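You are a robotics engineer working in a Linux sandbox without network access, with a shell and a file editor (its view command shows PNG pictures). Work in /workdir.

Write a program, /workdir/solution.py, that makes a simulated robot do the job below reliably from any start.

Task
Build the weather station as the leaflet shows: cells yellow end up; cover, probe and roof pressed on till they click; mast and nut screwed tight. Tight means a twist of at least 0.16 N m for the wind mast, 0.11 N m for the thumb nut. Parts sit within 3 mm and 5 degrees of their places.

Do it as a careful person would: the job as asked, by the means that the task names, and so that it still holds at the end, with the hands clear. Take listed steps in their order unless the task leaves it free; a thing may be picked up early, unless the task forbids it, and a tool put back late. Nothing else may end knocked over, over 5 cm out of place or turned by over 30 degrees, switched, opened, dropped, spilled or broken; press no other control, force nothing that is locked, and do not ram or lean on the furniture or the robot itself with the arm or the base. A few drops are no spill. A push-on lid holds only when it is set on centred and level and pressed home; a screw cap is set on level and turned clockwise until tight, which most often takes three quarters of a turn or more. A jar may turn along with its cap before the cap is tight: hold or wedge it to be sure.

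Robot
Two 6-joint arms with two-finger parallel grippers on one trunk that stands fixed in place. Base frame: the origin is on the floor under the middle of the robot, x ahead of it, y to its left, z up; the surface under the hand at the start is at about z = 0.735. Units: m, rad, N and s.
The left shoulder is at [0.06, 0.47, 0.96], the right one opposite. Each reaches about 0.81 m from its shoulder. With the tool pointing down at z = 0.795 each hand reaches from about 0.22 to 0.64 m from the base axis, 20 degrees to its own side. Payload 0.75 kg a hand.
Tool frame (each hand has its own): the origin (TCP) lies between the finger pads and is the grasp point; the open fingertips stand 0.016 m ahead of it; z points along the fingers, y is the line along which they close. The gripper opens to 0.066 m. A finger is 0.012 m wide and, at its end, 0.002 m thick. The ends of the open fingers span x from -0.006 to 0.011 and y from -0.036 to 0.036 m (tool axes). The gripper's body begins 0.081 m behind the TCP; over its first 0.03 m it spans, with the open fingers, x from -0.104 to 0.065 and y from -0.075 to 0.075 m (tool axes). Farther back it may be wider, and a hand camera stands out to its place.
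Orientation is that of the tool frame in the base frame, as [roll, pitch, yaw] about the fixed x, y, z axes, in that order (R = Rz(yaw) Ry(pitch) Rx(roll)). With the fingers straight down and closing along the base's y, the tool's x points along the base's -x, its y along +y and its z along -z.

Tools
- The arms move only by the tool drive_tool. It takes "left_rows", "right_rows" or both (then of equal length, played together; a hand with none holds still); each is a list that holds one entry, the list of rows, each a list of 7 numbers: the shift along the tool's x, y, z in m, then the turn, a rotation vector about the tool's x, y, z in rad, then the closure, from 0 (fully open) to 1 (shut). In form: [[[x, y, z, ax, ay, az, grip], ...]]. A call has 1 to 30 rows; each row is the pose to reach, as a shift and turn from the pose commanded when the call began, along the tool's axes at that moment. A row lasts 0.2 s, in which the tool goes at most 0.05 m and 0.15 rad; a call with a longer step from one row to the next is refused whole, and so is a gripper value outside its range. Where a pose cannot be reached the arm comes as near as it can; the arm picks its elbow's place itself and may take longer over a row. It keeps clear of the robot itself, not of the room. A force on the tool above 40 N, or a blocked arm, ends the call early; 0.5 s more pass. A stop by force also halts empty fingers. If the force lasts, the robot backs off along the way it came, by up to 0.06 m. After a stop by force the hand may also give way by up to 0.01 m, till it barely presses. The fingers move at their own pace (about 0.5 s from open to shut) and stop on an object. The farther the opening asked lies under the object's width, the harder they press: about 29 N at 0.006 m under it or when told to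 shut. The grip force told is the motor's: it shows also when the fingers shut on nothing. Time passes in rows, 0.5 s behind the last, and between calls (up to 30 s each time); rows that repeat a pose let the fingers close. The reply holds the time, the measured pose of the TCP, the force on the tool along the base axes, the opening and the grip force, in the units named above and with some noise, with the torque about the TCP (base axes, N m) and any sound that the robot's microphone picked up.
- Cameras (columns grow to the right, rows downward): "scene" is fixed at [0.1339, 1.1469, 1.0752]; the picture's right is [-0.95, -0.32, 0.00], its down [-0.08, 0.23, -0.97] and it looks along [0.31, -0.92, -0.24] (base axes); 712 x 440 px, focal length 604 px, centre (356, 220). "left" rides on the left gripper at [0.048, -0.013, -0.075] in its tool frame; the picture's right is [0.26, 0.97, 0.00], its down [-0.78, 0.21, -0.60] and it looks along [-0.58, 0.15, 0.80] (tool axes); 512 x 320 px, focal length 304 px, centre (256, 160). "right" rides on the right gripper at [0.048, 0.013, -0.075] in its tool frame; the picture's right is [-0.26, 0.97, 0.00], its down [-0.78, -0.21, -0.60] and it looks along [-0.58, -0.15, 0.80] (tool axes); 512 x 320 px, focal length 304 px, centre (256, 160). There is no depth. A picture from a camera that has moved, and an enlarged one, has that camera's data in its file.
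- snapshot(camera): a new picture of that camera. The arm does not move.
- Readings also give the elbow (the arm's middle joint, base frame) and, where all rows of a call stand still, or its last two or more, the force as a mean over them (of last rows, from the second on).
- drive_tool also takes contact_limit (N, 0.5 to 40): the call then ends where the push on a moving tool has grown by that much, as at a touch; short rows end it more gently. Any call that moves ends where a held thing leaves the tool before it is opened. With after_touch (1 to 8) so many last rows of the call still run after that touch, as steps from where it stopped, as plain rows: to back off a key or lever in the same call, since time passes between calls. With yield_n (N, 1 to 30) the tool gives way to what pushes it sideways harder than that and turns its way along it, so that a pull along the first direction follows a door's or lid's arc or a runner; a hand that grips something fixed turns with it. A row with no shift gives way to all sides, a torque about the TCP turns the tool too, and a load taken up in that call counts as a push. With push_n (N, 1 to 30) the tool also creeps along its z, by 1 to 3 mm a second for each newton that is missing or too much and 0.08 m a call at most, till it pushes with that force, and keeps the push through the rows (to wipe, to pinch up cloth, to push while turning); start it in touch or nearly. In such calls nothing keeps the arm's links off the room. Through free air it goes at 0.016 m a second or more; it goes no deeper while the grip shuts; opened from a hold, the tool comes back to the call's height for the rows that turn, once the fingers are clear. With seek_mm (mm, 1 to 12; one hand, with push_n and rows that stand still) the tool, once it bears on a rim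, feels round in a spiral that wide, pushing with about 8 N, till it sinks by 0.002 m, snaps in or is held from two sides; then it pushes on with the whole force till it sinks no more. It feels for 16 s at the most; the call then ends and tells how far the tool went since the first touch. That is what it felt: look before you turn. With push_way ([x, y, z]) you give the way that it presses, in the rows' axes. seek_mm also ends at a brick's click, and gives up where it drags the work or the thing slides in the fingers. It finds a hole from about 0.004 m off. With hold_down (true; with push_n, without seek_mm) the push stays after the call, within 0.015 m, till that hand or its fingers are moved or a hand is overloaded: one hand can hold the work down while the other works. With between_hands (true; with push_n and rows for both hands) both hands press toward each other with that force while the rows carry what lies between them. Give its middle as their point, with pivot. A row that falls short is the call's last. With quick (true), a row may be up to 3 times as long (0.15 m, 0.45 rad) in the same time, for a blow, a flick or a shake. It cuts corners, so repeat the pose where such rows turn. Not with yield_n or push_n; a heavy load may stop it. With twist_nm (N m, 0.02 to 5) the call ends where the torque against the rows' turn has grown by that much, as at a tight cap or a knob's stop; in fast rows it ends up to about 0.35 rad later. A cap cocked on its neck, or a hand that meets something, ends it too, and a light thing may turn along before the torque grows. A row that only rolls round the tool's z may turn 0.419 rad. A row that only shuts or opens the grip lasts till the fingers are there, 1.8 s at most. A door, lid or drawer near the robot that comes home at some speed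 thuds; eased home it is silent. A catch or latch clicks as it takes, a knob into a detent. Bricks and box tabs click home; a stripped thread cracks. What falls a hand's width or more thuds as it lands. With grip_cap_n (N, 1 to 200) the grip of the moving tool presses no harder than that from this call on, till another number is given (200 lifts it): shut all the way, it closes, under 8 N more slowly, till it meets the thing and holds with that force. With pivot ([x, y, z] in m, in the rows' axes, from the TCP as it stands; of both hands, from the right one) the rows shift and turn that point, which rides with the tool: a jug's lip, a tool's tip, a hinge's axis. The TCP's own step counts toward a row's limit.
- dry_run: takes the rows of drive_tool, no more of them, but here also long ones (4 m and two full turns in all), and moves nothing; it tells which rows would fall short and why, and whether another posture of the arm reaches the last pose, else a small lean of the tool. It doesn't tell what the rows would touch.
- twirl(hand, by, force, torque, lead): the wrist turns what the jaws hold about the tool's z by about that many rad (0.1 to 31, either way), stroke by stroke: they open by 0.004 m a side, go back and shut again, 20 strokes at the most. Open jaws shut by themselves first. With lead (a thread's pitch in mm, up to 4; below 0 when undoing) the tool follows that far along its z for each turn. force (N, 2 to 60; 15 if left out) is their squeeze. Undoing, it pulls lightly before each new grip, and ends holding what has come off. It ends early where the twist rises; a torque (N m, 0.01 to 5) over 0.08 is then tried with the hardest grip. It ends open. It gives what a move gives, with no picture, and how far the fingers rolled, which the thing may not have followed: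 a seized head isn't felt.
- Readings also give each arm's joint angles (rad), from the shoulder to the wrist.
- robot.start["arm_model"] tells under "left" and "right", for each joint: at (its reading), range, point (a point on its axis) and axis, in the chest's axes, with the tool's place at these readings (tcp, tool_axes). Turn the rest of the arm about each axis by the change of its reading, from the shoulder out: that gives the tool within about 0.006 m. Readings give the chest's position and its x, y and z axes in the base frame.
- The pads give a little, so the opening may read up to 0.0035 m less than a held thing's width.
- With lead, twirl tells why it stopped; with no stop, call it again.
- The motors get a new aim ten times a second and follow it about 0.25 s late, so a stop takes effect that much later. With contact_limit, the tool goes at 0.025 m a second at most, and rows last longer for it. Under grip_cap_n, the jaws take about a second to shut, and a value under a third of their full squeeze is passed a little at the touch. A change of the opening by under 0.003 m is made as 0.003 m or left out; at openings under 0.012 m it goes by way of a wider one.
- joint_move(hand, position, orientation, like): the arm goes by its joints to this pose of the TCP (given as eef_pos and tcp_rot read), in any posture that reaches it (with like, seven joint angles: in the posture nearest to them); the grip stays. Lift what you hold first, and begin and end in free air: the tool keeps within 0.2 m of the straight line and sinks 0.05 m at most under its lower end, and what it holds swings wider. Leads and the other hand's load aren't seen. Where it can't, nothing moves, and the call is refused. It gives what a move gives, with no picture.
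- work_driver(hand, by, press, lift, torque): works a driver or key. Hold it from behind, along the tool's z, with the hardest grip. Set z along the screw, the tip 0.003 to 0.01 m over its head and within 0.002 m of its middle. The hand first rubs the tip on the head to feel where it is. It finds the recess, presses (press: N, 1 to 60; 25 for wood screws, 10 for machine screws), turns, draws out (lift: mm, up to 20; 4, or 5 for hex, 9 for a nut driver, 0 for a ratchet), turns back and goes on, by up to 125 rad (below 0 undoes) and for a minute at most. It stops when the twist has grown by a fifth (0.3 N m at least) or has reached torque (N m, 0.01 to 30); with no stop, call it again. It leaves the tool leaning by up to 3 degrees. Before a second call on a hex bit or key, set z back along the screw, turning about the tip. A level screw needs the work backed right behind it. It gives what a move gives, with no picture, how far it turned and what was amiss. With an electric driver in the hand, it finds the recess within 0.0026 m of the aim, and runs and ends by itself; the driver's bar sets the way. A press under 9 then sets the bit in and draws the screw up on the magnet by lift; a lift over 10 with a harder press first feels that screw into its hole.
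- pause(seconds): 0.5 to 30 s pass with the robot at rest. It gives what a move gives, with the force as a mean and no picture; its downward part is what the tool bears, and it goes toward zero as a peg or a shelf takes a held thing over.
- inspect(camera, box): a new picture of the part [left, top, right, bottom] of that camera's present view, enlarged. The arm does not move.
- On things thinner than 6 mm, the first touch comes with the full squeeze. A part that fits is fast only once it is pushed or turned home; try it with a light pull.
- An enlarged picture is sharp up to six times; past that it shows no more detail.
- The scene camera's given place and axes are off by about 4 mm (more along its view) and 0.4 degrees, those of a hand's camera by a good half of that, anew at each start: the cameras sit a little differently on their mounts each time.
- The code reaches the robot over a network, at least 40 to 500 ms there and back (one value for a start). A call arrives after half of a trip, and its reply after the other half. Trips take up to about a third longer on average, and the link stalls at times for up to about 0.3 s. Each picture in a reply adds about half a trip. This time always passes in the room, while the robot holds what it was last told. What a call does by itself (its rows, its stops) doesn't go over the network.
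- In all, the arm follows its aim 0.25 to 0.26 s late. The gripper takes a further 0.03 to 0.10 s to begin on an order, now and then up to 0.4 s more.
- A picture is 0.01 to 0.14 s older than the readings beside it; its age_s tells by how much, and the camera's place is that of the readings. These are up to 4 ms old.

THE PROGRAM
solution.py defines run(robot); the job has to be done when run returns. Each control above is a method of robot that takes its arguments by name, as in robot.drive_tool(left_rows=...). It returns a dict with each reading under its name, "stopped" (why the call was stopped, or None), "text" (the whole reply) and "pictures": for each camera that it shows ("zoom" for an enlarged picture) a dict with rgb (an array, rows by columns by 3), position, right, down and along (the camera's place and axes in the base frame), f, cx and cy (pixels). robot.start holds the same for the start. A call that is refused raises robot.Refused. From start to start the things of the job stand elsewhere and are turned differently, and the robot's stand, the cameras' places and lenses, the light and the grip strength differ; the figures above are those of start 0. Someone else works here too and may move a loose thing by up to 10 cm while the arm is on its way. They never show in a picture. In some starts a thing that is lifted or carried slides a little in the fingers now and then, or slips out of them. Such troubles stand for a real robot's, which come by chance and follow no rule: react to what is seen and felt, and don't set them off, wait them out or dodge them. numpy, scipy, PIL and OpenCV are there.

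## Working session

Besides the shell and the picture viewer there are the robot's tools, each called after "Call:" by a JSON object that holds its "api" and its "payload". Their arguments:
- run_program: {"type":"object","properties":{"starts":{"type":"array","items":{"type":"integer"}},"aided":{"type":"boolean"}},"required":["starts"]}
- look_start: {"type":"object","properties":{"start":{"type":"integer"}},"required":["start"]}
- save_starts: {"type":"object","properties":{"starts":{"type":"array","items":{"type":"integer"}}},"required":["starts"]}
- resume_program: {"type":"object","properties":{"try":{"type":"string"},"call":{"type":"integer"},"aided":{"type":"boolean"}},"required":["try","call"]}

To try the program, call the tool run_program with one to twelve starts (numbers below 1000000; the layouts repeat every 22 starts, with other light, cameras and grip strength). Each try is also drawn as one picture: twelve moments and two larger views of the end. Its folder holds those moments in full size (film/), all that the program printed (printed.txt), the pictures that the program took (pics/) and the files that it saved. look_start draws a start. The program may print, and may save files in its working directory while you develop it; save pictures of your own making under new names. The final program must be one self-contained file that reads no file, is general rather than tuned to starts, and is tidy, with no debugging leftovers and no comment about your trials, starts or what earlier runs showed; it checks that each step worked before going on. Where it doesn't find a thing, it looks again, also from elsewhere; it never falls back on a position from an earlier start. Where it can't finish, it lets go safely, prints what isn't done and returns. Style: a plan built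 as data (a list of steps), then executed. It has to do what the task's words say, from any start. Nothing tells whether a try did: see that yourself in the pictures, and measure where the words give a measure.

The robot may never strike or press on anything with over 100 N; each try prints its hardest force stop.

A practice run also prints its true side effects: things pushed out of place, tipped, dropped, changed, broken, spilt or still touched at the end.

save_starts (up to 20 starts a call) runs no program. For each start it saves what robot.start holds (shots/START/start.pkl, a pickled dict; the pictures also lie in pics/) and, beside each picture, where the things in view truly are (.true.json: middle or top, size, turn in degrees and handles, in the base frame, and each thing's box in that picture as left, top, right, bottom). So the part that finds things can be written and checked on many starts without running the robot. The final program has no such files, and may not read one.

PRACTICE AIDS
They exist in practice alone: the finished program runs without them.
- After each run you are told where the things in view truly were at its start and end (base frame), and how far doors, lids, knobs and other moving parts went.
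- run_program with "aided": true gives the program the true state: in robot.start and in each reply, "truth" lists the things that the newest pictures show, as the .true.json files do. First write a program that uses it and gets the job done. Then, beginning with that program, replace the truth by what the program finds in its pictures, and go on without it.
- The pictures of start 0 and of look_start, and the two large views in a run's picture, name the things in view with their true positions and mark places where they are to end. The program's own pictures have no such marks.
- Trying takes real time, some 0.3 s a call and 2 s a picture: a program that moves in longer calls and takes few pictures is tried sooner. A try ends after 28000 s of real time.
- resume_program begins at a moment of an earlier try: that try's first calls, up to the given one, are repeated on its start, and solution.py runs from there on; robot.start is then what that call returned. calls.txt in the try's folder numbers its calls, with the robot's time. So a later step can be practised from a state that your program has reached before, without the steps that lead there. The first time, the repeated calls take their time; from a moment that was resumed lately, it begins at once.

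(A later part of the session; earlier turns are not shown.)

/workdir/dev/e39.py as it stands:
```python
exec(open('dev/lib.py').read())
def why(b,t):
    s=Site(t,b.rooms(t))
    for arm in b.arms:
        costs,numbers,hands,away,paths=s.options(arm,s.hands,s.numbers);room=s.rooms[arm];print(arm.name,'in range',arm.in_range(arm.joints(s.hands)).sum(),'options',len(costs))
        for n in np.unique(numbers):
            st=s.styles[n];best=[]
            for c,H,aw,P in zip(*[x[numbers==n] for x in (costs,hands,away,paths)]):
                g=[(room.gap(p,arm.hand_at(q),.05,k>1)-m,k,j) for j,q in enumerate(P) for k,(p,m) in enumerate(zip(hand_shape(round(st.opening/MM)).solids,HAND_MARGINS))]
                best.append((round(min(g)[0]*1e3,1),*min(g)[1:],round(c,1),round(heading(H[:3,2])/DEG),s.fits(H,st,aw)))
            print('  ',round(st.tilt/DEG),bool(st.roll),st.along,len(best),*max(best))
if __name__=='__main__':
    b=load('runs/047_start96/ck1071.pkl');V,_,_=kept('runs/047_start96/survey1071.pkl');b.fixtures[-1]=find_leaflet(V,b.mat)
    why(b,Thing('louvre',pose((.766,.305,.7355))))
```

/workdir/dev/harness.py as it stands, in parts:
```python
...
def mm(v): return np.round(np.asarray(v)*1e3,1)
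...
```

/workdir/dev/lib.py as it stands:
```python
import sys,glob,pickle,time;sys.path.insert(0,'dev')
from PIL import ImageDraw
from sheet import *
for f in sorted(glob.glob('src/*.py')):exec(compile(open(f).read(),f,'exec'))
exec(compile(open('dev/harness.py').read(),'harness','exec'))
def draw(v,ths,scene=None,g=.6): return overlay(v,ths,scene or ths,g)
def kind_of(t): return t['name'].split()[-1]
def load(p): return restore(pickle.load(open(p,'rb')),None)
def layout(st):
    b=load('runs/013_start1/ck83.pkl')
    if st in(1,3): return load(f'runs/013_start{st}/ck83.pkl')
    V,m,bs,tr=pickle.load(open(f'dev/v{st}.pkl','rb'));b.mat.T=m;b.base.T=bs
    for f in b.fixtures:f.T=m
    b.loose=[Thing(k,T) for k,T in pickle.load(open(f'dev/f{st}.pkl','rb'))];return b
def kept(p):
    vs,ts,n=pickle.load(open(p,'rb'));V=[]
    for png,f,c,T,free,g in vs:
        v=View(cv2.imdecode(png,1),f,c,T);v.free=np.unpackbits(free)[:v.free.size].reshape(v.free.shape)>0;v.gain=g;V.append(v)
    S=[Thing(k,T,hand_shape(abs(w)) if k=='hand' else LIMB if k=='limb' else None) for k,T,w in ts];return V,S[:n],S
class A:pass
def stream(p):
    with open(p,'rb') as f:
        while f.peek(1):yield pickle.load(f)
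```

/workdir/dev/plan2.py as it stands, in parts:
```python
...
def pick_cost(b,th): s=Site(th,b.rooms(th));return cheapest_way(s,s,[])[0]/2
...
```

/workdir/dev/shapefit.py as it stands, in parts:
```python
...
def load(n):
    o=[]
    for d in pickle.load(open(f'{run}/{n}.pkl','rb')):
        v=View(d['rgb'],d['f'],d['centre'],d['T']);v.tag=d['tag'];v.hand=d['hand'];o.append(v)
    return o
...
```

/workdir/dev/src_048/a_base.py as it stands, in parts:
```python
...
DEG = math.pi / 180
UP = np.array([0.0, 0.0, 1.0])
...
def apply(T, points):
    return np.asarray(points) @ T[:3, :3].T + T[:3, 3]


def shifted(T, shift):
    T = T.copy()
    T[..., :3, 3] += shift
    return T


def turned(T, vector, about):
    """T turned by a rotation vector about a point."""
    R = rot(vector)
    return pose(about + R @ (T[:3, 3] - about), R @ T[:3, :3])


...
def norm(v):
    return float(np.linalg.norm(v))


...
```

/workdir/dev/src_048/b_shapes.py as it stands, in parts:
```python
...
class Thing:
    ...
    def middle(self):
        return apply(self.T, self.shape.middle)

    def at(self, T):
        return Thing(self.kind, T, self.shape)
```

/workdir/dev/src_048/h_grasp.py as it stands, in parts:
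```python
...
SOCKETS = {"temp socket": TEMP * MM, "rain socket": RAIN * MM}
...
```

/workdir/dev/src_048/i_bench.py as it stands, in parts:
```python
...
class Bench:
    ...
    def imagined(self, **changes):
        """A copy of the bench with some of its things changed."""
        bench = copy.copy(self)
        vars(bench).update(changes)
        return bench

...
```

Call:
{"api": "run_program", "payload": {"starts": [110,111,92,93,99,107,118,119,120,122,125,128]}}

```text
start 110: the program ran to its end; ended at 3027 s after 1158 calls; force stops 0; side effects: none; picture: runs/048_start110/film.png
truly, at the start (base frame, m): penlight cell middle [0.611, 0.104, 0.769], turned 56.0 degrees; penlight cell middle [0.583, 0.55, 0.769], turned -136.0 degrees; shield louvre middle [0.386, 0.139, 0.75], turned 74.0 degrees; shield louvre middle [0.379, 0.513, 0.748], turned 134.0 degrees; shield louvre middle [0.437, 0.35, 0.75], turned -40.0 degrees; shield louvre middle [0.49, 0.538, 0.75], turned -93.0 degrees; rain tube middle [0.448, 0.035, 0.779], turned -173.0 degrees; rain funnel middle [0.407, -0.314, 0.751], turned 86.0 degrees; cup rotor middle [0.675, -0.259, 0.759], turned 128.0 degrees; spacer ring middle [0.54, -0.286, 0.745], turned -169.0 degrees; wind vane middle [0.645, -0.026, 0.764], turned -90.0 degrees; cell cover middle [0.549, 0.616, 0.754], turned -40.0 degrees; temperature probe middle [0.63, 0.365, 0.786], turned -90.0 degrees; shield roof middle [0.557, 0.361, 0.753], turned 121.0 degrees; wind mast middle [0.54, -0.075, 0.834], turned -90.0 degrees; thumb nut middle [0.396, -0.06, 0.752], turned 40.0 degrees
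truly, at the end (base frame, m): shield louvre middle [0.541, 0.259, 0.801], turned 139.0 degrees; shield louvre middle [0.541, 0.259, 0.827], turned -120.0 degrees; shield louvre middle [0.541, 0.259, 0.788], turned -14.0 degrees; shield louvre middle [0.541, 0.259, 0.814], turned 40.0 degrees; rain tube middle [0.541, 0.039, 0.805], turned -131.0 degrees; rain funnel middle [0.541, 0.039, 0.845], turned -169.0 degrees; cup rotor middle [0.537, 0.127, 0.885], turned 108.0 degrees; spacer ring middle [0.541, 0.114, 0.904], turned -42.0 degrees; wind vane middle [0.542, 0.12, 0.928], turned 72.0 degrees; cell cover middle [0.541, 0.184, 0.798], turned 90.0 degrees; shield roof middle [0.541, 0.259, 0.844], turned 129.0 degrees; wind mast middle [0.54, 0.114, 0.856], turned -41.0 degrees; thumb nut middle [0.54, 0.114, 0.941], turned 90.0 degrees
ALL DONE

start 111: the program ran to its end; ended at 3016 s after 1239 calls; force stops 0; side effects: none; picture: runs/048_start111/film.png
truly, at the start (base frame, m): penlight cell middle [0.395, 0.259, 0.769], turned 74.0 degrees; penlight cell middle [0.569, 0.558, 0.76], turned 159.0 degrees; shield louvre middle [0.416, 0.045, 0.75], turned 174.0 degrees; shield louvre middle [0.344, 0.44, 0.741], turned -166.0 degrees; shield louvre middle [0.645, 0.201, 0.75], turned -152.0 degrees; shield louvre middle [0.521, 0.35, 0.75], turned 8.0 degrees; rain tube middle [0.412, 0.208, 0.779], turned -162.0 degrees; rain funnel middle [0.404, -0.12, 0.76], turned -62.0 degrees; cup rotor middle [0.621, -0.266, 0.759], turned 93.0 degrees; spacer ring middle [0.571, -0.082, 0.748], turned 6.0 degrees; wind vane middle [0.567, -0.175, 0.764], turned -178.0 degrees; cell cover middle [0.65, 0.488, 0.758], turned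 38.0 degrees; temperature probe middle [0.63, 0.315, 0.786], turned -90.0 degrees; shield roof middle [0.509, 0.484, 0.753], turned 59.0 degrees; wind mast middle [0.54, -0.125, 0.834], turned -90.0 degrees; thumb nut middle [0.404, -0.36, 0.743], turned -176.0 degrees
truly, at the end (base frame, m): shield louvre middle [0.541, 0.21, 0.814], turned 151.0 degrees; shield louvre middle [0.541, 0.211, 0.827], turned -61.0 degrees; shield louvre middle [0.541, 0.211, 0.788], turned 157.0 degrees; shield louvre middle [0.541, 0.211, 0.801], turned 69.0 degrees; rain tube middle [0.54, -0.009, 0.805], turned 98.0 degrees; rain funnel middle [0.54, -0.009, 0.845], turned 23.0 degrees; cup rotor middle [0.539, 0.079, 0.885], turned 94.0 degrees; spacer ring middle [0.54, 0.066, 0.904], turned -103.0 degrees; wind vane middle [0.534, 0.066, 0.928], turned 176.0 degrees; cell cover middle [0.54, 0.136, 0.798], turned 89.0 degrees; shield roof middle [0.54, 0.211, 0.844], turned 152.0 degrees; wind mast middle [0.54, 0.066, 0.856], turned -125.0 degrees; thumb nut middle [0.54, 0.066, 0.941], turned 130.0 degrees
ALL DONE

start 92: the program ran to its end; ended at 4045 s after 1667 calls; force stops 0; side effects: none; picture: runs/048_start92/film.png
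truly, at the start (base frame, m): penlight cell middle [0.485, 0.273, 0.769], turned 28.0 degrees; penlight cell middle [0.587, 0.407, 0.769], turned -37.0 degrees; shield louvre middle [0.547, 0.329, 0.75], turned -29.0 degrees; shield louvre middle [0.292, 0.334, 0.741], turned 93.0 degrees; shield louvre middle [0.696, 0.394, 0.749], turned 1.0 degrees; shield louvre middle [0.694, 0.512, 0.741], turned -90.0 degrees; rain tube middle [0.463, -0.415, 0.77], turned 144.0 degrees; rain funnel middle [0.439, 0.023, 0.76], turned -65.0 degrees; cup rotor middle [0.674, -0.363, 0.759], turned 34.0 degrees; spacer ring middle [0.476, -0.308, 0.748], turned -170.0 degrees; wind vane middle [0.641, 0.072, 0.764], turned 86.0 degrees; cell cover middle [0.53, 0.519, 0.749], turned -121.0 degrees; temperature probe middle [0.63, 0.265, 0.786], turned -90.0 degrees; shield roof middle [0.526, 0.417, 0.753], turned 148.0 degrees; wind mast middle [0.54, -0.175, 0.834], turned -90.0 degrees; thumb nut middle [0.548, -0.319, 0.752], turned -66.0 degrees
truly, at the end (base frame, m): shield louvre middle [0.532, 0.154, 0.788], turned -29.0 degrees; shield louvre middle [0.532, 0.154, 0.814], turned 179.0 degrees; shield louvre middle [0.532, 0.153, 0.801], turned -101.0 degrees; shield louvre middle [0.532, 0.154, 0.827], turned 145.0 degrees; rain tube middle [0.548, -0.065, 0.805], turned -66.0 degrees; rain funnel middle [0.548, -0.065, 0.845], turned -83.0 degrees; cup rotor middle [0.538, 0.022, 0.885], turned 109.0 degrees; spacer ring middle [0.542, 0.009, 0.904], turned -57.0 degrees; wind vane middle [0.542, 0.015, 0.928], turned 89.0 degrees; cell cover middle [0.538, 0.079, 0.798], turned 93.0 degrees; shield roof middle [0.533, 0.154, 0.844], turned -143.0 degrees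; wind mast middle [0.543, 0.009, 0.856], turned -35.0 degrees; thumb nut middle [0.543, 0.009, 0.941], turned -89.0 degrees
ALL DONE

start 93: the program ran to its end; ended at 2987 s after 1224 calls; force stops 0; side effects: none; picture: runs/048_start93/film.png
truly, at the start (base frame, m): penlight cell middle [0.52, 0.297, 0.769], turned -45.0 degrees; penlight cell middle [0.61, 0.319, 0.769], turned -119.0 degrees; shield louvre middle [0.454, -0.026, 0.75], turned -3.0 degrees; shield louvre middle [0.323, 0.23, 0.741], turned -53.0 degrees; shield louvre middle [0.449, 0.204, 0.75], turned -173.0 degrees; shield louvre middle [0.423, 0.095, 0.75], turned -174.0 degrees; rain tube middle [0.449, -0.428, 0.779], turned 109.0 degrees; rain funnel middle [0.393, -0.151, 0.76], turned 64.0 degrees; cup rotor middle [0.543, -0.478, 0.759], turned 3.0 degrees; spacer ring middle [0.586, -0.273, 0.748], turned -60.0 degrees; wind vane middle [0.636, -0.065, 0.764], turned 81.0 degrees; cell cover middle [0.627, 0.377, 0.758], turned -27.0 degrees; temperature probe middle [0.63, 0.165, 0.786], turned -90.0 degrees; shield roof middle [0.54, 0.374, 0.753], turned -92.0 degrees; wind mast middle [0.54, -0.275, 0.834], turned -90.0 degrees; thumb nut middle [0.392, -0.258, 0.752], turned 130.0 degrees
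truly, at the end (base frame, m): shield louvre middle [0.541, 0.06, 0.788], turned -30.0 degrees; shield louvre middle [0.541, 0.06, 0.827], turned 65.0 degrees; shield louvre middle [0.541, 0.06, 0.814], turned -82.0 degrees; shield louvre middle [0.541, 0.06, 0.801], turned 135.0 degrees; rain tube middle [0.541, -0.159, 0.805], turned -100.0 degrees; rain funnel middle [0.541, -0.159, 0.845], turned 170.0 degrees; cup rotor middle [0.553, -0.087, 0.885], turned -8.0 degrees; spacer ring middle [0.54, -0.085, 0.904], turned -29.0 degrees; wind vane middle [0.544, -0.08, 0.928], turned 53.0 degrees; cell cover middle [0.541, -0.015, 0.798], turned 90.0 degrees; shield roof middle [0.541, 0.06, 0.844], turned 180.0 degrees; wind mast middle [0.54, -0.085, 0.856], turned -140.0 degrees; thumb nut middle [0.54, -0.085, 0.941], turned 77.0 degrees
ALL DONE

start 99: the program ran to its end; ended at 3356 s after 1292 calls; force stops 0; side effects: none; picture: runs/048_start99/film.png
truly, at the start (base frame, m): penlight cell middle [0.432, 0.306, 0.76], turned 115.0 degrees; penlight cell middle [0.632, 0.331, 0.769], turned 140.0 degrees; shield louvre middle [0.451, 0.132, 0.75], turned -104.0 degrees; shield louvre middle [0.394, 0.391, 0.741], turned 12.0 degrees; shield louvre middle [0.518, 0.446, 0.75], turned 124.0 degrees; shield louvre middle [0.584, 0.254, 0.75], turned -24.0 degrees; rain tube middle [0.493, -0.117, 0.779], turned 79.0 degrees; rain funnel middle [0.541, -0.417, 0.753], turned -15.0 degrees; cup rotor middle [0.665, -0.346, 0.759], turned 174.0 degrees; spacer ring middle [0.576, -0.241, 0.748], turned -15.0 degrees; wind vane middle [0.699, -0.191, 0.764], turned 66.0 degrees; cell cover middle [0.73, 0.42, 0.758], turned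 139.0 degrees; temperature probe middle [0.68, 0.265, 0.786], turned -90.0 degrees; shield roof middle [0.622, 0.497, 0.75], turned -140.0 degrees; wind mast middle [0.59, -0.175, 0.834], turned -90.0 degrees; thumb nut middle [0.486, -0.24, 0.752], turned 91.0 degrees
truly, at the end (base frame, m): shield louvre middle [0.591, 0.161, 0.801], turned -45.0 degrees; shield louvre middle [0.591, 0.161, 0.827], turned 120.0 degrees; shield louvre middle [0.591, 0.161, 0.814], turned -160.0 degrees; shield louvre middle [0.592, 0.161, 0.788], turned -19.0 degrees; rain tube middle [0.589, -0.058, 0.805], turned 123.0 degrees; rain funnel middle [0.589, -0.058, 0.845], turned 102.0 degrees; cup rotor middle [0.577, 0.023, 0.885], turned 152.0 degrees; spacer ring middle [0.589, 0.017, 0.904], turned -45.0 degrees; wind vane middle [0.593, 0.021, 0.928], turned 47.0 degrees; cell cover middle [0.59, 0.086, 0.798], turned 89.0 degrees; shield roof middle [0.591, 0.161, 0.844], turned 93.0 degrees; wind mast middle [0.589, 0.016, 0.856], turned -114.0 degrees; thumb nut middle [0.589, 0.016, 0.941], turned 177.0 degrees
ALL DONE

start 107: the program ran to its end; ended at 3014 s after 1251 calls; force stops 0; side effects: none; picture: runs/048_start107/film.png
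truly, at the start (base frame, m): penlight cell middle [0.392, 0.277, 0.769], turned -47.0 degrees; penlight cell middle [0.666, 0.429, 0.769], turned -165.0 degrees; shield louvre middle [0.395, 0.11, 0.75], turned 84.0 degrees; shield louvre middle [0.447, 0.414, 0.75], turned -95.0 degrees; shield louvre middle [0.684, 0.371, 0.75], turned -115.0 degrees; shield louvre middle [0.383, 0.204, 0.749], turned 145.0 degrees; rain tube middle [0.509, -0.27, 0.779], turned -5.0 degrees; rain funnel middle [0.403, -0.08, 0.76], turned 10.0 degrees; cup rotor middle [0.697, -0.339, 0.759], turned -23.0 degrees; spacer ring middle [0.491, -0.139, 0.748], turned 139.0 degrees; wind vane middle [0.645, -0.126, 0.764], turned -90.0 degrees; cell cover middle [0.468, 0.205, 0.758], turned 94.0 degrees; temperature probe middle [0.63, 0.265, 0.786], turned -90.0 degrees; shield roof middle [0.53, 0.52, 0.744], turned -114.0 degrees; wind mast middle [0.54, -0.175, 0.834], turned -90.0 degrees; thumb nut middle [0.42, -0.374, 0.752], turned -2.0 degrees
truly, at the end (base frame, m): shield louvre middle [0.541, 0.16, 0.788], turned 120.0 degrees; shield louvre middle [0.541, 0.16, 0.827], turned -2.0 degrees; shield louvre middle [0.541, 0.16, 0.814], turned 162.0 degrees; shield louvre middle [0.541, 0.16, 0.801], turned -117.0 degrees; rain tube middle [0.539, -0.06, 0.805], turned -69.0 degrees; rain funnel middle [0.54, -0.06, 0.845], turned 71.0 degrees; cup rotor middle [0.553, 0.011, 0.885], turned -14.0 degrees; spacer ring middle [0.54, 0.015, 0.904], turned -169.0 degrees; wind vane middle [0.539, 0.009, 0.928], turned -98.0 degrees; cell cover middle [0.54, 0.085, 0.798], turned 88.0 degrees; shield roof middle [0.541, 0.16, 0.844], turned -26.0 degrees; wind mast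 middle [0.539, 0.015, 0.856], turned -106.0 degrees; thumb nut middle [0.539, 0.015, 0.941], turned -96.0 degrees
ALL DONE

start 118: the program ran to its end; ended at 3479 s after 1478 calls; force stops 0; side effects: none; picture: runs/048_start118/film.png
truly, at the start (base frame, m): penlight cell middle [0.43, 0.253, 0.769], turned 114.0 degrees; penlight cell middle [0.59, 0.397, 0.769], turned -95.0 degrees; shield louvre middle [0.499, 0.471, 0.75], turned -7.0 degrees; shield louvre middle [0.392, 0.373, 0.75], turned 107.0 degrees; shield louvre middle [0.684, 0.504, 0.746], turned 178.0 degrees; shield louvre middle [0.694, 0.376, 0.75], turned 161.0 degrees; rain tube middle [0.442, -0.128, 0.779], turned 31.0 degrees; rain funnel middle [0.541, -0.244, 0.76], turned 75.0 degrees; cup rotor middle [0.462, -0.419, 0.752], turned -138.0 degrees; spacer ring middle [0.416, -0.191, 0.748], turned -125.0 degrees; wind vane middle [0.634, 0.037, 0.764], turned 79.0 degrees; cell cover middle [0.585, 0.51, 0.754], turned 157.0 degrees; temperature probe middle [0.63, 0.265, 0.786], turned -90.0 degrees; shield roof middle [0.526, 0.26, 0.753], turned -112.0 degrees; wind mast middle [0.54, -0.175, 0.834], turned -90.0 degrees; thumb nut middle [0.456, -0.289, 0.752], turned 54.0 degrees
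truly, at the end (base frame, m): shield louvre middle [0.535, 0.165, 0.814], turned 141.0 degrees; shield louvre middle [0.535, 0.165, 0.788], turned 153.0 degrees; shield louvre middle [0.535, 0.165, 0.827], turned 139.0 degrees; shield louvre middle [0.535, 0.165, 0.801], turned 77.0 degrees; rain tube middle [0.537, -0.055, 0.805], turned 87.0 degrees; rain funnel middle [0.537, -0.054, 0.845], turned -5.0 degrees; cup rotor middle [0.545, 0.011, 0.885], turned -43.0 degrees; spacer ring middle [0.536, 0.021, 0.904], turned -46.0 degrees; wind vane middle [0.536, 0.027, 0.928], turned 86.0 degrees; cell cover middle [0.535, 0.091, 0.798], turned 91.0 degrees; shield roof middle [0.535, 0.166, 0.844], turned -73.0 degrees; wind mast middle [0.536, 0.021, 0.856], turned -3.0 degrees; thumb nut middle [0.536, 0.021, 0.941], turned 166.0 degrees
ALL DONE

start 119: the program ran to its end; ended at 4159 s after 1924 calls; force stops 1, the hardest at 40 N; side effects: none; picture: runs/048_start119/film.png
truly, at the start (base frame, m): penlight cell middle [0.594, 0.364, 0.769], turned -168.0 degrees; penlight cell middle [0.567, 0.556, 0.76], turned 43.0 degrees; shield louvre middle [0.401, 0.282, 0.75], turned 49.0 degrees; shield louvre middle [0.321, 0.447, 0.741], turned 107.0 degrees; shield louvre middle [0.626, 0.068, 0.75], turned -4.0 degrees; shield louvre middle [0.518, 0.402, 0.75], turned 46.0 degrees; rain tube middle [0.602, -0.362, 0.77], turned -51.0 degrees; rain funnel middle [0.632, -0.13, 0.76], turned 115.0 degrees; cup rotor middle [0.678, -0.239, 0.759], turned 80.0 degrees; spacer ring middle [0.459, -0.347, 0.739], turned 21.0 degrees; wind vane middle [0.417, 0.067, 0.764], turned 124.0 degrees; cell cover middle [0.678, 0.52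, 0.758], turned -120.0 degrees; temperature probe middle [0.63, 0.315, 0.786], turned -90.0 degrees; shield roof middle [0.463, 0.522, 0.753], turned -156.0 degrees; wind mast middle [0.54, -0.125, 0.834], turned -90.0 degrees; thumb nut middle [0.469, -0.21, 0.752], turned -122.0 degrees
truly, at the end (base frame, m): shield louvre middle [0.539, 0.212, 0.788], turned -120.0 degrees; shield louvre middle [0.54, 0.212, 0.814], turned 166.0 degrees; shield louvre middle [0.632, -0.026, 0.75], turned -4.0 degrees; shield louvre middle [0.54, 0.213, 0.801], turned -90.0 degrees; rain tube middle [0.602, -0.362, 0.77], turned -51.0 degrees; rain funnel middle [0.634, -0.13, 0.76], turned 115.0 degrees; cup rotor middle [0.68, -0.239, 0.759], turned 80.0 degrees; spacer ring middle [0.459, -0.347, 0.739], turned 21.0 degrees; wind vane middle [0.418, 0.067, 0.764], turned 124.0 degrees; cell cover middle [0.542, 0.138, 0.798], turned 94.0 degrees; temperature probe middle [0.54, 0.213, 0.808], turned -107.0 degrees; shield roof middle [0.465, 0.522, 0.753], turned -156.0 degrees; wind mast middle [0.541, -0.125, 0.834], turned -90.0 degrees; thumb nut middle [0.47, -0.21, 0.752], turned -122.0 degrees
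cell: the louvre is not where it was
cell: the left arm fell short: stopped in row 7 (left hand): the force on the tool passed its limit at 40 N (the readings are from after the stop); the commanded pose is now the measured one
louvre: no hand can bring the louvre to its place
louvre: no hand can bring the louvre to its place
louvre: no hand can bring the louvre to its place
louvre: no hand can bring the louvre to its place
louvre: no hand can bring the louvre to its place
louvre: no hand can bring the louvre to its place
louvre: no hand can bring the louvre to its place
louvre: no hand can bring the louvre to its place
louvre: no hand can bring the louvre to its place
louvre: no hand can bring the louvre to its place
louvre: no hand can bring the louvre to its place
louvre: no hand can bring the louvre to its place
GAVE UP louvre

start 120: the program ran to its end; ended at 3314 s after 1268 calls; force stops 0; side effects: none; picture: runs/048_start120/film.png
truly, at the start (base frame, m): penlight cell middle [0.63, 0.208, 0.769], turned 166.0 degrees; penlight cell middle [0.497, 0.249, 0.769], turned -55.0 degrees; shield louvre middle [0.397, 0.054, 0.75], turned -128.0 degrees; shield louvre middle [0.387, 0.336, 0.75], turned 178.0 degrees; shield louvre middle [0.384, 0.205, 0.749], turned 98.0 degrees; shield louvre middle [0.643, 0.132, 0.75], turned -127.0 degrees; rain tube middle [0.465, 0.037, 0.779], turned -10.0 degrees; rain funnel middle [0.451, -0.294, 0.76], turned 67.0 degrees; cup rotor middle [0.637, -0.362, 0.759], turned 162.0 degrees; spacer ring middle [0.53, -0.345, 0.748], turned -74.0 degrees; wind vane middle [0.645, -0.126, 0.764], turned -90.0 degrees; cell cover middle [0.453, 0.518, 0.749], turned -97.0 degrees; temperature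 probe middle [0.63, 0.265, 0.786], turned -90.0 degrees; shield roof middle [0.593, 0.517, 0.744], turned 14.0 degrees; wind mast middle [0.54, -0.175, 0.834], turned -90.0 degrees; thumb nut middle [0.529, -0.292, 0.752], turned 70.0 degrees
truly, at the end (base frame, m): shield louvre middle [0.542, 0.158, 0.801], turned -122.0 degrees; shield louvre middle [0.542, 0.158, 0.814], turned -27.0 degrees; shield louvre middle [0.542, 0.158, 0.788], turned 155.0 degrees; shield louvre middle [0.542, 0.158, 0.827], turned -6.0 degrees; rain tube middle [0.54, -0.061, 0.805], turned -4.0 degrees; rain funnel middle [0.541, -0.06, 0.845], turned -160.0 degrees; cup rotor middle [0.536, 0.002, 0.885], turned -114.0 degrees; spacer ring middle [0.541, 0.014, 0.904], turned -97.0 degrees; wind vane middle [0.539, 0.008, 0.928], turned -107.0 degrees; cell cover middle [0.541, 0.084, 0.798], turned 90.0 degrees; shield roof middle [0.542, 0.159, 0.844], turned -58.0 degrees; wind mast middle [0.541, 0.014, 0.856], turned -14.0 degrees; thumb nut middle [0.541, 0.014, 0.941], turned 171.0 degrees
ALL DONE

start 122: the program ran to its end; ended at 3397 s after 1335 calls; force stops 0; side effects: none; picture: runs/048_start122/film.png
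truly, at the start (base frame, m): penlight cell middle [0.506, 0.321, 0.769], turned -69.0 degrees; penlight cell middle [0.635, 0.478, 0.769], turned -152.0 degrees; shield louvre middle [0.408, 0.141, 0.75], turned -139.0 degrees; shield louvre middle [0.409, 0.41, 0.75], turned 91.0 degrees; shield louvre middle [0.385, 0.029, 0.749], turned 107.0 degrees; shield louvre middle [0.563, 0.346, 0.75], turned 100.0 degrees; rain tube middle [0.396, -0.13, 0.779], turned 155.0 degrees; rain funnel middle [0.58, -0.231, 0.76], turned -85.0 degrees; cup rotor middle [0.625, -0.36, 0.759], turned -104.0 degrees; spacer ring middle [0.523, -0.275, 0.748], turned 39.0 degrees; wind vane middle [0.645, -0.126, 0.764], turned -90.0 degrees; cell cover middle [0.639, 0.204, 0.758], turned 49.0 degrees; temperature probe middle [0.63, 0.265, 0.786], turned -90.0 degrees; shield roof middle [0.472, 0.519, 0.744], turned 8.0 degrees; wind mast middle [0.54, -0.175, 0.834], turned -90.0 degrees; thumb nut middle [0.453, -0.041, 0.752], turned -130.0 degrees
truly, at the end (base frame, m): rain tube middle [0.537, -0.058, 0.805], turned 59.0 degrees; rain funnel middle [0.537, -0.058, 0.845], turned -109.0 degrees; cup rotor middle [0.548, 0.009, 0.885], turned -35.0 degrees; spacer ring middle [0.538, 0.017, 0.904], turned -22.0 degrees; wind vane middle [0.536, 0.011, 0.928], turned -104.0 degrees; cell cover middle [0.538, 0.087, 0.798], turned 90.0 degrees; shield roof middle [0.539, 0.162, 0.844], turned 93.0 degrees; wind mast middle [0.538, 0.017, 0.856], turned -125.0 degrees; thumb nut middle [0.538, 0.017, 0.941], turned -67.0 degrees
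ALL DONE

start 125: the program ran to its end; ended at 3388 s after 1357 calls; force stops 0; side effects: none; picture: runs/048_start125/film.png
truly, at the start (base frame, m): penlight cell middle [0.522, 0.187, 0.769], turned 76.0 degrees; penlight cell middle [0.6, 0.498, 0.76], turned 84.0 degrees; shield louvre middle [0.605, 0.403, 0.75], turned 90.0 degrees; shield louvre middle [0.474, 0.33, 0.75], turned 106.0 degrees; shield louvre middle [0.467, 0.111, 0.75], turned -36.0 degrees; shield louvre middle [0.745, 0.476, 0.749], turned 135.0 degrees; rain tube middle [0.62, -0.263, 0.779], turned 65.0 degrees; rain funnel middle [0.475, -0.234, 0.76], turned -71.0 degrees; cup rotor middle [0.726, -0.348, 0.759], turned -85.0 degrees; spacer ring middle [0.476, -0.333, 0.748], turned 152.0 degrees; wind vane middle [0.453, -0.062, 0.764], turned -12.0 degrees; cell cover middle [0.562, 0.282, 0.758], turned 151.0 degrees; temperature probe middle [0.68, 0.265, 0.786], turned -90.0 degrees; shield roof middle [0.535, 0.477, 0.753], turned -168.0 degrees; wind mast middle [0.59, -0.175, 0.834], turned -90.0 degrees; thumb nut middle [0.597, -0.419, 0.743], turned 135.0 degrees
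truly, at the end (base frame, m): shield louvre middle [0.592, 0.159, 0.814], turned 0.0 degrees; shield louvre middle [0.592, 0.159, 0.801], turned -148.0 degrees; shield louvre middle [0.592, 0.159, 0.788], turned -111.0 degrees; shield louvre middle [0.592, 0.16, 0.827], turned 46.0 degrees; rain tube middle [0.59, -0.06, 0.805], turned 37.0 degrees; rain funnel middle [0.591, -0.059, 0.845], turned -165.0 degrees; cup rotor middle [0.596, 0.003, 0.885], turned -65.0 degrees; spacer ring middle [0.591, 0.014, 0.904], turned 92.0 degrees; wind vane middle [0.594, 0.009, 0.928], turned -59.0 degrees; cell cover middle [0.591, 0.085, 0.798], turned 90.0 degrees; shield roof middle [0.591, 0.16, 0.844], turned 59.0 degrees; wind mast middle [0.59, 0.015, 0.856], turned -118.0 degrees; thumb nut middle [0.59, 0.015, 0.941], turned 133.0 degrees
ALL DONE

start 128: the program ran to its end; ended at 3685 s after 1298 calls; force stops 0; side effects: none; picture: runs/048_start128/film.png
truly, at the start (base frame, m): penlight cell middle [0.392, 0.2, 0.769], turned -52.0 degrees; penlight cell middle [0.654, 0.507, 0.742], turned 0.0 degrees; shield louvre middle [0.493, 0.354, 0.75], turned 2.0 degrees; shield louvre middle [0.284, 0.359, 0.741], turned 32.0 degrees; shield louvre middle [0.435, 0.116, 0.75], turned 173.0 degrees; shield louvre middle [0.579, 0.348, 0.75], turned -101.0 degrees; rain tube middle [0.354, -0.019, 0.752], turned 85.0 degrees; rain funnel middle [0.445, -0.25, 0.76], turned -90.0 degrees; cup rotor middle [0.67, -0.326, 0.759], turned -122.0 degrees; spacer ring middle [0.59, -0.21, 0.748], turned 18.0 degrees; wind vane middle [0.645, -0.126, 0.764], turned -90.0 degrees; cell cover middle [0.555, 0.274, 0.758], turned -88.0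 degrees; temperature probe middle [0.63, 0.265, 0.786], turned -90.0 degrees; shield roof middle [0.487, 0.484, 0.753], turned 30.0 degrees; wind mast middle [0.54, -0.175, 0.834], turned -90.0 degrees; thumb nut middle [0.517, -0.415, 0.743], turned 9.0 degrees
truly, at the end (base frame, m): shield louvre middle [0.542, 0.16, 0.814], turned 83.0 degrees; shield louvre middle [0.542, 0.159, 0.827], turned 164.0 degrees; shield louvre middle [0.541, 0.16, 0.788], turned 60.0 degrees; shield louvre middle [0.542, 0.16, 0.801], turned -153.0 degrees; rain tube middle [0.541, -0.06, 0.805], turned -177.0 degrees; rain funnel middle [0.541, -0.059, 0.845], turned 26.0 degrees; cup rotor middle [0.547, 0.003, 0.885], turned -66.0 degrees; spacer ring middle [0.541, 0.015, 0.904], turned -11.0 degrees; wind vane middle [0.54, 0.009, 0.928], turned -106.0 degrees; cell cover middle [0.541, 0.085, 0.798], turned 89.0 degrees; shield roof middle [0.542, 0.16, 0.844], turned -104.0 degrees; wind mast middle [0.541, 0.015, 0.856], turned 6.0 degrees; thumb nut middle [0.541, 0.015, 0.941], turned -29.0 degrees
ALL DONE
```

```bash
cd /workdir; grep -vE "swoop|  low|trials" runs/048_start119/log.txt | cut -c1-220 | head -50; ls runs/048_start119 | head -60 | tr '\n' ' '; for s in 110 111 92 93 99 107 118 120 122 125 128; do echo $s $(grep -c TROUBLE runs/048_start$s/log.txt); done
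```

```text
#### step 0 cell
base [0.37, 0.75]
leaflet (0.5594405594405595, 320) [-9.4  6.3  0. ]mm [ 0. -0. -0.]deg
stock 16 {} [('cell', np.float64(0.48))]
== checkpoint 87 stock real=269 cpu=30 sim=142
examine louvre [0.73 0.73 0.74 0.74 0.73 0.73] [-0.1 -0.1 -2.7]mm [-4.2 -6.3 -4.2]deg [630.8  67.8 750.8] 0.06
shut in louvre inf 3.85 [] temp socket
swing temp socket left 10.00 0.08 [-40.9  -5.9   0. ]mm [-0.  0. 16.]deg
pre (0.9166666666666666, 55) 0.77 [-0.3  0.3 -0.5]mm [-0.1 -0.1 -0.1]deg
  drag [-6.7 -9.7  2.2]mm [-0.5 -0.  -0.4]deg [0. 0. 0.] [16.3 -6.5 -5.8] 29.10
  drag [-5.1 -9.1  1.9]mm [-0.8  0.1 -0.9]deg [-5.2 -7.6  0. ] [14.2 -2.8 -5.8] 29.10
  drag [3.9 2.9 1.4]mm [-0.7 -0.4 -1.5]deg [ -9.3 -14.9   0. ] [-2.8  6.5 -7.1] 28.80
base [0.36, 0.73]
leaflet (0.4500907441016334, 248) [-10.5   7.2   0. ]mm [ 0. -0. -0.]deg
stock 16 {} [('cell', np.float64(0.46))]
== checkpoint 192 stock real=515 cpu=57 sim=372
examine louvre [0.51 0.75 0.75 0.75 0.75 0.5 ] [-0.1  0.  -2.2]mm [-6.1 -4.9 -0.6]deg [629.8  67.7 751.1] 0.06
shut in louvre inf 2.15 [] None
aside louvre left Style(tilt=0.6108652381980153, roll=0, span=52, low=2, azimuth=None, along=None, endwise=False) 2.15 [0.3  0.2  0.74]
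pre (0.0, 0) 0.00 [0. 0. 0.]mm [0. 0. 0.]deg
TROUBLE cell the louvre is not where it was
base [0.38, 0.78]
leaflet (0.410958904109589, 270) [-11.6   7.4   0. ]mm [ 0.  -0.  -0.1]deg
stock 16 {} [('cell', np.float64(0.47)), ('cell', np.float64(0.47))]
== checkpoint 288 stock real=695 cpu=82 sim=574
swing temp socket left 10.00 0.08 [40.   8.1  0. ]mm [  0.    0.  -17.3]deg
pre (0.9137931034482759, 53) 0.75 [-0.2 -0.  -0.4]mm [-0.  -0.1 -0. ]deg
  [296] {} stopped in row 7 (left hand): the force on the tool passed its limit at 40 N (the readings are from after the stop); the commanded pose is now the measured one stopped in row 7 (left hand): the force on the to
TROUBLE cell the left arm fell short: stopped in row 7 (left hand): the force on the tool passed its limit at 40 N (the readings are from after the stop); the commanded pose is now the measured one
base [0.38, 0.73]
leaflet (0.5706422018348624, 311) [-10.2   6.7   0. ]mm [ 0. -0.  0.]deg
stock 16 {} [('mast', 0.5), ('cell', np.float64(0.48))]
== checkpoint 384 stock real=888 cpu=106 sim=765
swing temp socket left 10.00 0.08 [29.1 11.1 -0.1]mm [  0.   -0.  -14.3]deg
pre (0.8947368421052632, 51) 0.74 [-0.1  0.1 -0.6]mm [-0.1 -0.1 -0.1]deg
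  drag [14.7 15.   1.5]mm [-0.4 -1.1  1. ]deg [0. 0. 0.] [-24.2   8.9   9.3] 27.70
  drag [ 5.2 13.4  1.4]mm [-0.2 -0.7  3. ]deg [11.  11.2  0. ] [-24.8   7.   10.5] 27.70
  drag [ 5.6 13.3  1.3]mm [ 0.2 -0.6  3.1]deg [15.  21.5  0. ] [  9.6 -18.3  -3.4] 27.70
  drag [-4.  -0.3  0.7]mm [-0.3 -0.4  3.8]deg [19.2 30.   0. ] [-20.5   3.2   5.1] 27.70
base [0.35, 0.73]
leaflet (0.533106960950764, 314) [-8.8  4.6  0. ]mm [ 0. -0. -0.]deg
stock 16 {} [('mast', 0.5), ('cell', np.float64(0.48)), ('cell', np.float64(0.45))]
== checkpoint 485 stock real=1142 cpu=129 sim=973
examine cell [0.79 0.79 0.8  0.79 0.8  0.81] [-0.8 -0.4  0. ]mm [-0.2  1.8 -2.6]deg [600.4 364.2 768. ] 0.05
hold left 10.00 Style(tilt=0.17453292519943295, roll=0, span=14, low=36, azimuth=None, along=None, endwise=False) 0.08 direct
pre (0.5507246376811594, 38) 0.42 [-0.7  0.5 -0.3]mm [-0.  -0.1  0. ]deg
shut 12.90 14 [1.3 0.1 0.8]mm [-0.1 -0.2  0.1]deg
  track 0.95 base [-0.3  0.4 -0. ]mm [-0. -0. -0.]deg slips [-1.  -0.1] [-0.2 -0.3] [-0.1  0.8]
measure (0.9324324324324325, 138) 0.80 (0.9576271186440678, 226) in hand [-0.6  0.5 -2.2]mm [-0.6 -0.1 -0.2]deg
aligned True [-0.2 -0.2 34.9]
calls.txt ck1083.pkl ck1176.pkl ck1267.pkl ck1361.pkl ck1452.pkl ck1542.pkl ck1634.pkl ck1728.pkl ck1821.pkl ck1914.pkl ck192.pkl ck288.pkl ck384.pkl ck485.pkl ck544.pkl ck594.pkl ck666.pkl ck747.pkl ck800.pkl ck859.pkl ck87.pkl ck901.pkl ck994.pkl film film.png log.txt motion.pkl o0093_look_louvre.jpg o0093_look_louvre.pkl o0097_pre_base.jpg o0097_pre_base.pkl o0199_look_louvre.jpg o0199_look_louvre.pkl o0203_pre_louvre.jpg o0203_pre_louvre.pkl o0292_pre_base.jpg o0292_pre_base.pkl o0389_pre_base.jpg o0389_pre_base.pkl o0491_look_cell.jpg o0491_look_cell.pkl o0494_pre_cell.jpg o0494_pre_cell.pkl o0506_hover_cell.jpg o0506_hover_cell.pkl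 o0544_done_cell.jpg o0544_done_cell.pkl o0549_look_cell.jpg o0549_look_cell.pkl o0552_pre_cell.jpg o0552_pre_cell.pkl o0564_hover_cell.jpg o0564_hover_cell.pkl o0594_done_cell.jpg o0594_done_cell.pkl o0600_look_cover.jpg o0600_look_cover.pkl o0604_pre_cover.jpg o0604_pre_cover.pkl 110 0
111 0
92 0
93 0
99 0
107 0
118 0
120 0
122 0
125 0
128 0
```

View /workdir/runs/048_start119/film.png

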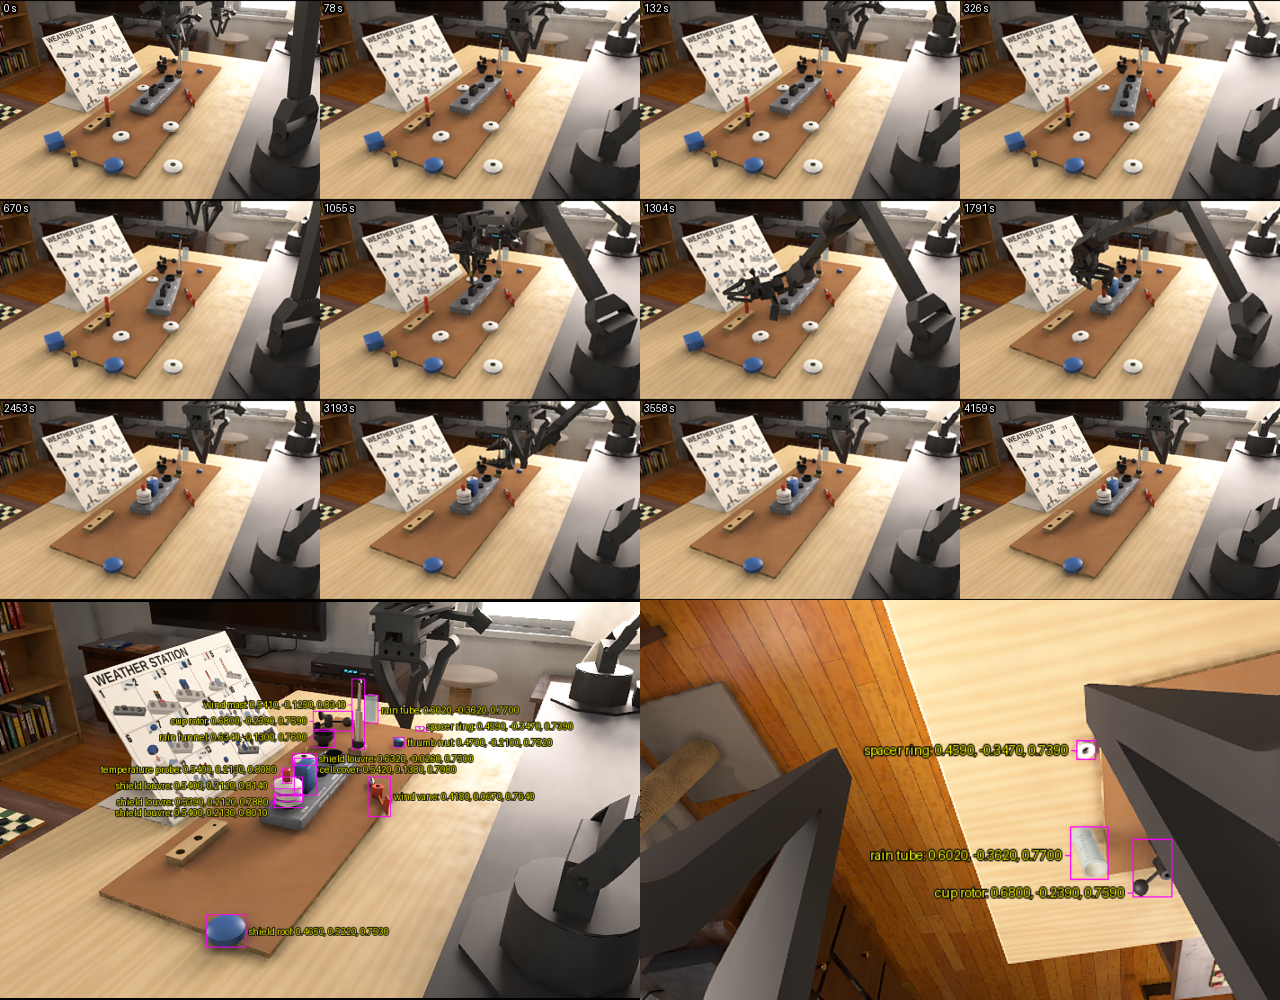

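```bash
cd /workdir && export OMP_NUM_THREADS=1 OPENBLAS_NUM_THREADS=1 && grep -H "is not where it was" runs/04*/log.txt | cut -c1-120; ls runs/048_start119/ | grep -v "^o[0-9]\|^ck"; head -c 600 runs/048_start119/printed.txt
```

```text
runs/042_start35/log.txt:TROUBLE roof the roof is not where it was
runs/043_start48/log.txt:TROUBLE tube the tube is not where it was
runs/043_start48/log.txt:TROUBLE tube the tube is not where it was
runs/043_start52/log.txt:TROUBLE roof the roof is not where it was
runs/043_start53/log.txt:TROUBLE funnel the funnel is not where it was
runs/043_start60/log.txt:TROUBLE vane the vane is not where it was
runs/043_start60/log.txt:TROUBLE vane the vane is not where it was
runs/043_start60/log.txt:TROUBLE vane the vane is not where it was
runs/043_start61/log.txt:TROUBLE vane the vane is not where it was
runs/043_start61/log.txt:TROUBLE vane the vane is not where it was
runs/044_start66/log.txt:TROUBLE louvre the louvre is not where it was
runs/044_start67/log.txt:TROUBLE ring the ring is not where it was
runs/044_start75/log.txt:TROUBLE louvre the louvre is not where it was
runs/044_start75/log.txt:TROUBLE louvre the louvre is not where it was
runs/044_start75/log.txt:TROUBLE louvre the louvre is not where it was
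runs/044_start75/log.txt:TROUBLE louvre the louvre is not where it was
runs/044_start78/log.txt:TROUBLE louvre the louvre is not where it was
runs/044_start82/log.txt:TROUBLE louvre the louvre is not where it was
runs/044_start83/log.txt:TROUBLE nut the nut is not where it was
runs/045_start75/log.txt:TROUBLE nut the nut is not where it was
runs/046_start100/log.txt:TROUBLE louvre the louvre is not where it was
runs/046_start70/log.txt:TROUBLE vane the vane is not where it was
runs/046_start71/log.txt:TROUBLE louvre the louvre is not where it was
runs/046_start74/log.txt:TROUBLE cover the cover is not where it was
runs/046_start77/log.txt:TROUBLE louvre the louvre is not where it was
runs/046_start79/log.txt:TROUBLE nut the station is not where it was
runs/047_start94/log.txt:TROUBLE roof the roof is not where it was
runs/047_start95/log.txt:TROUBLE louvre the louvre is not where it was
runs/047_start96/log.txt:TROUBLE louvre the louvre is not where it was
runs/048_start119/log.txt:TROUBLE cell the louvre is not where it was
calls.txt
film
film.png
log.txt
motion.pkl
pics
printed.txt
solution.py
survey1083.pkl
survey1176.pkl
survey1267.pkl
survey1361.pkl
survey1452.pkl
survey1542.pkl
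survey1634.pkl
survey1728.pkl
survey1821.pkl
survey1914.pkl
survey192.pkl
survey288.pkl
survey384.pkl
survey485.pkl
survey994.pkl
cell: the louvre is not where it was
cell: the left arm fell short: stopped in row 7 (left hand): the force on the tool passed its limit at 40 N (the readings are from after the stop); the commanded pose is now the measured one
louvre: no hand can bring the louvre to its place
louvre: no hand can bring the louvre to its place
louvre: no hand can bring the louvre to its place
louvre: no hand can bring the louvre to its place
louvre: no hand can bring the louvre to its place
louvre: no hand can bring the louvre to its place
louvre: no hand can bring the louvre to its place
louvre: no hand can br
```

```bash
cd /workdir && export OMP_NUM_THREADS=1 OPENBLAS_NUM_THREADS=1 && cat > dev/e49.py <<'E'
exec(open('dev/plan2.py').read())
exec(open('dev/e39.py').read().split('if __name__')[0].split('\n',1)[1])
b=load('runs/048_start119/ck485.pkl');t=min([x for x in b.loose if x.kind=='louvre'],key=lambda x:x.middle[1]);print(mm(t.T[:3,3]),mm(b.base.T[:3,3]),[(x.kind,mm(x.middle[:2]).round().tolist()) for x in b.loose if norm(x.middle-t.middle)<.3])
why(b,t)
print('no mast');c=b.imagined(loose=[x for x in b.loose if x.kind!='mast']);why(c,t)
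print('nothing loose');c=b.imagined(loose=[t]);why(c,t)
for socket,angle in itertools.product(SOCKETS,(-24,-16,-8,8,16,24)):
    base=b.base.at(turned(b.base.T,angle*DEG*UP,apply(b.base.T,[-1.35*SOCKETS[socket],0,0])))
    print(socket,angle,mm(base.T[:2,3]).round(),b.imagined(base=base).pick_cost(t),b.imagined(base=base,loose=[x for x in b.loose if x.kind!='mast']).pick_cost(t))
for d in ((0,.04),(0,.08),(-.04,0),(-.04,.04)):
    base=b.base.at(shifted(b.base.T,(*d,0)))
    print(d,b.imagined(base=base).pick_cost(t),b.imagined(base=base,loose=[x for x in b.loose if x.kind!='mast']).pick_cost(t))
print('no base');why(b.imagined(base=b.base.at(shifted(b.base.T,(0,.3,0))),loose=[t]),t)
E
python3 dev/e49.py
```

```text
[637.1 -26.4 745.5] [549.3 102.4 744.6] [('mast', [547.0, -125.0]), ('funnel', [639.0, -130.0]), ('nut', [476.0, -210.0]), ('louvre', [637.0, -27.0]), ('vane', [424.0, 66.0]), ('rotor', [686.0, -239.0])]
left in range 0 options 0
right in range 15 options 20
   48 False None 1 -28.5 5 0 4.3 39 True
   48 True None 3 -16.8 3 0 4.5 31 True
   50 False None 3 -17.4 2 0 4.6 31 True
   50 True None 2 -21.6 6 0 5.3 31 True
   52 False None 1 -44.0 5 3 5.1 46 True
   52 True None 1 -44.0 5 3 5.7 46 True
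   54 True None 3 -31.1 6 0 4.8 24 True
   57 False None 3 -18.2 2 0 4.6 24 True
   57 True None 3 -38.4 6 0 5.0 24 True
no mast
left in range 0 options 0
right in range 15 options 20
   48 False None 1 -16.3 2 0 4.3 39 True
   48 True None 3 -16.8 3 0 4.5 31 True
   50 False None 3 -14.8 2 0 4.4 46 True
   50 True None 2 -21.6 6 0 5.3 31 True
   52 False None 1 -15.0 2 0 5.1 46 True
   52 True None 1 -29.7 6 0 5.7 46 True
   54 True None 3 -31.1 6 0 4.8 24 True
   57 False None 3 -18.2 2 0 4.7 24 True
   57 True None 3 -38.4 6 0 5.0 24 True
nothing loose
left in range 0 options 0
right in range 15 options 20
   48 False None 1 -16.3 2 0 4.3 39 True
   48 True None 3 -16.8 3 0 4.5 31 True
   50 False None 3 -14.8 2 0 4.4 46 True
   50 True None 2 -21.6 6 0 5.3 31 True
   52 False None 1 -15.0 2 0 5.1 46 True
   52 True None 1 -29.7 6 0 5.7 46 True
   54 True None 3 -31.1 6 0 4.8 24 True
   57 False None 3 -18.2 2 0 4.7 24 True
   57 True None 3 -38.4 6 0 5.0 24 True
temp socket -24 [610.  93.] inf inf
temp socket -16 [590.  99.] inf inf
temp socket -8 [570. 102.] inf inf
temp socket 8 [529. 100.] inf inf
temp socket 16 [509.  94.] inf inf
temp socket 24 [490.  86.] inf inf
rain socket -24 [488. 112.] inf inf
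rain socket -16 [508. 106.] inf inf
rain socket -8 [528. 103.] inf inf
rain socket 8 [570. 105.] inf inf
rain socket 16 [590. 110.] inf inf
rain socket 24 [609. 119.] inf inf
(0, 0.04) inf inf
(0, 0.08) inf inf
(-0.04, 0) inf inf
(-0.04, 0.04) inf inf
no base
left in range 0 options 0
right in range 15 options 20
   48 False None 1 -3.3 1 0 4.3 39 True
   48 True None 3 -16.6 6 0 4.5 31 True
   50 False None 3 -2.1 7 0 4.6 31 True
   50 True None 2 -21.6 6 0 5.3 31 True
   52 False None 1 -4.5 7 0 5.1 46 True
   52 True None 1 -29.7 6 0 5.7 46 True
   54 True None 3 -31.1 6 0 4.8 24 True
   57 False None 3 -4.2 7 0 4.7 24 True
   57 True None 3 -38.4 6 0 5.0 24 True
```

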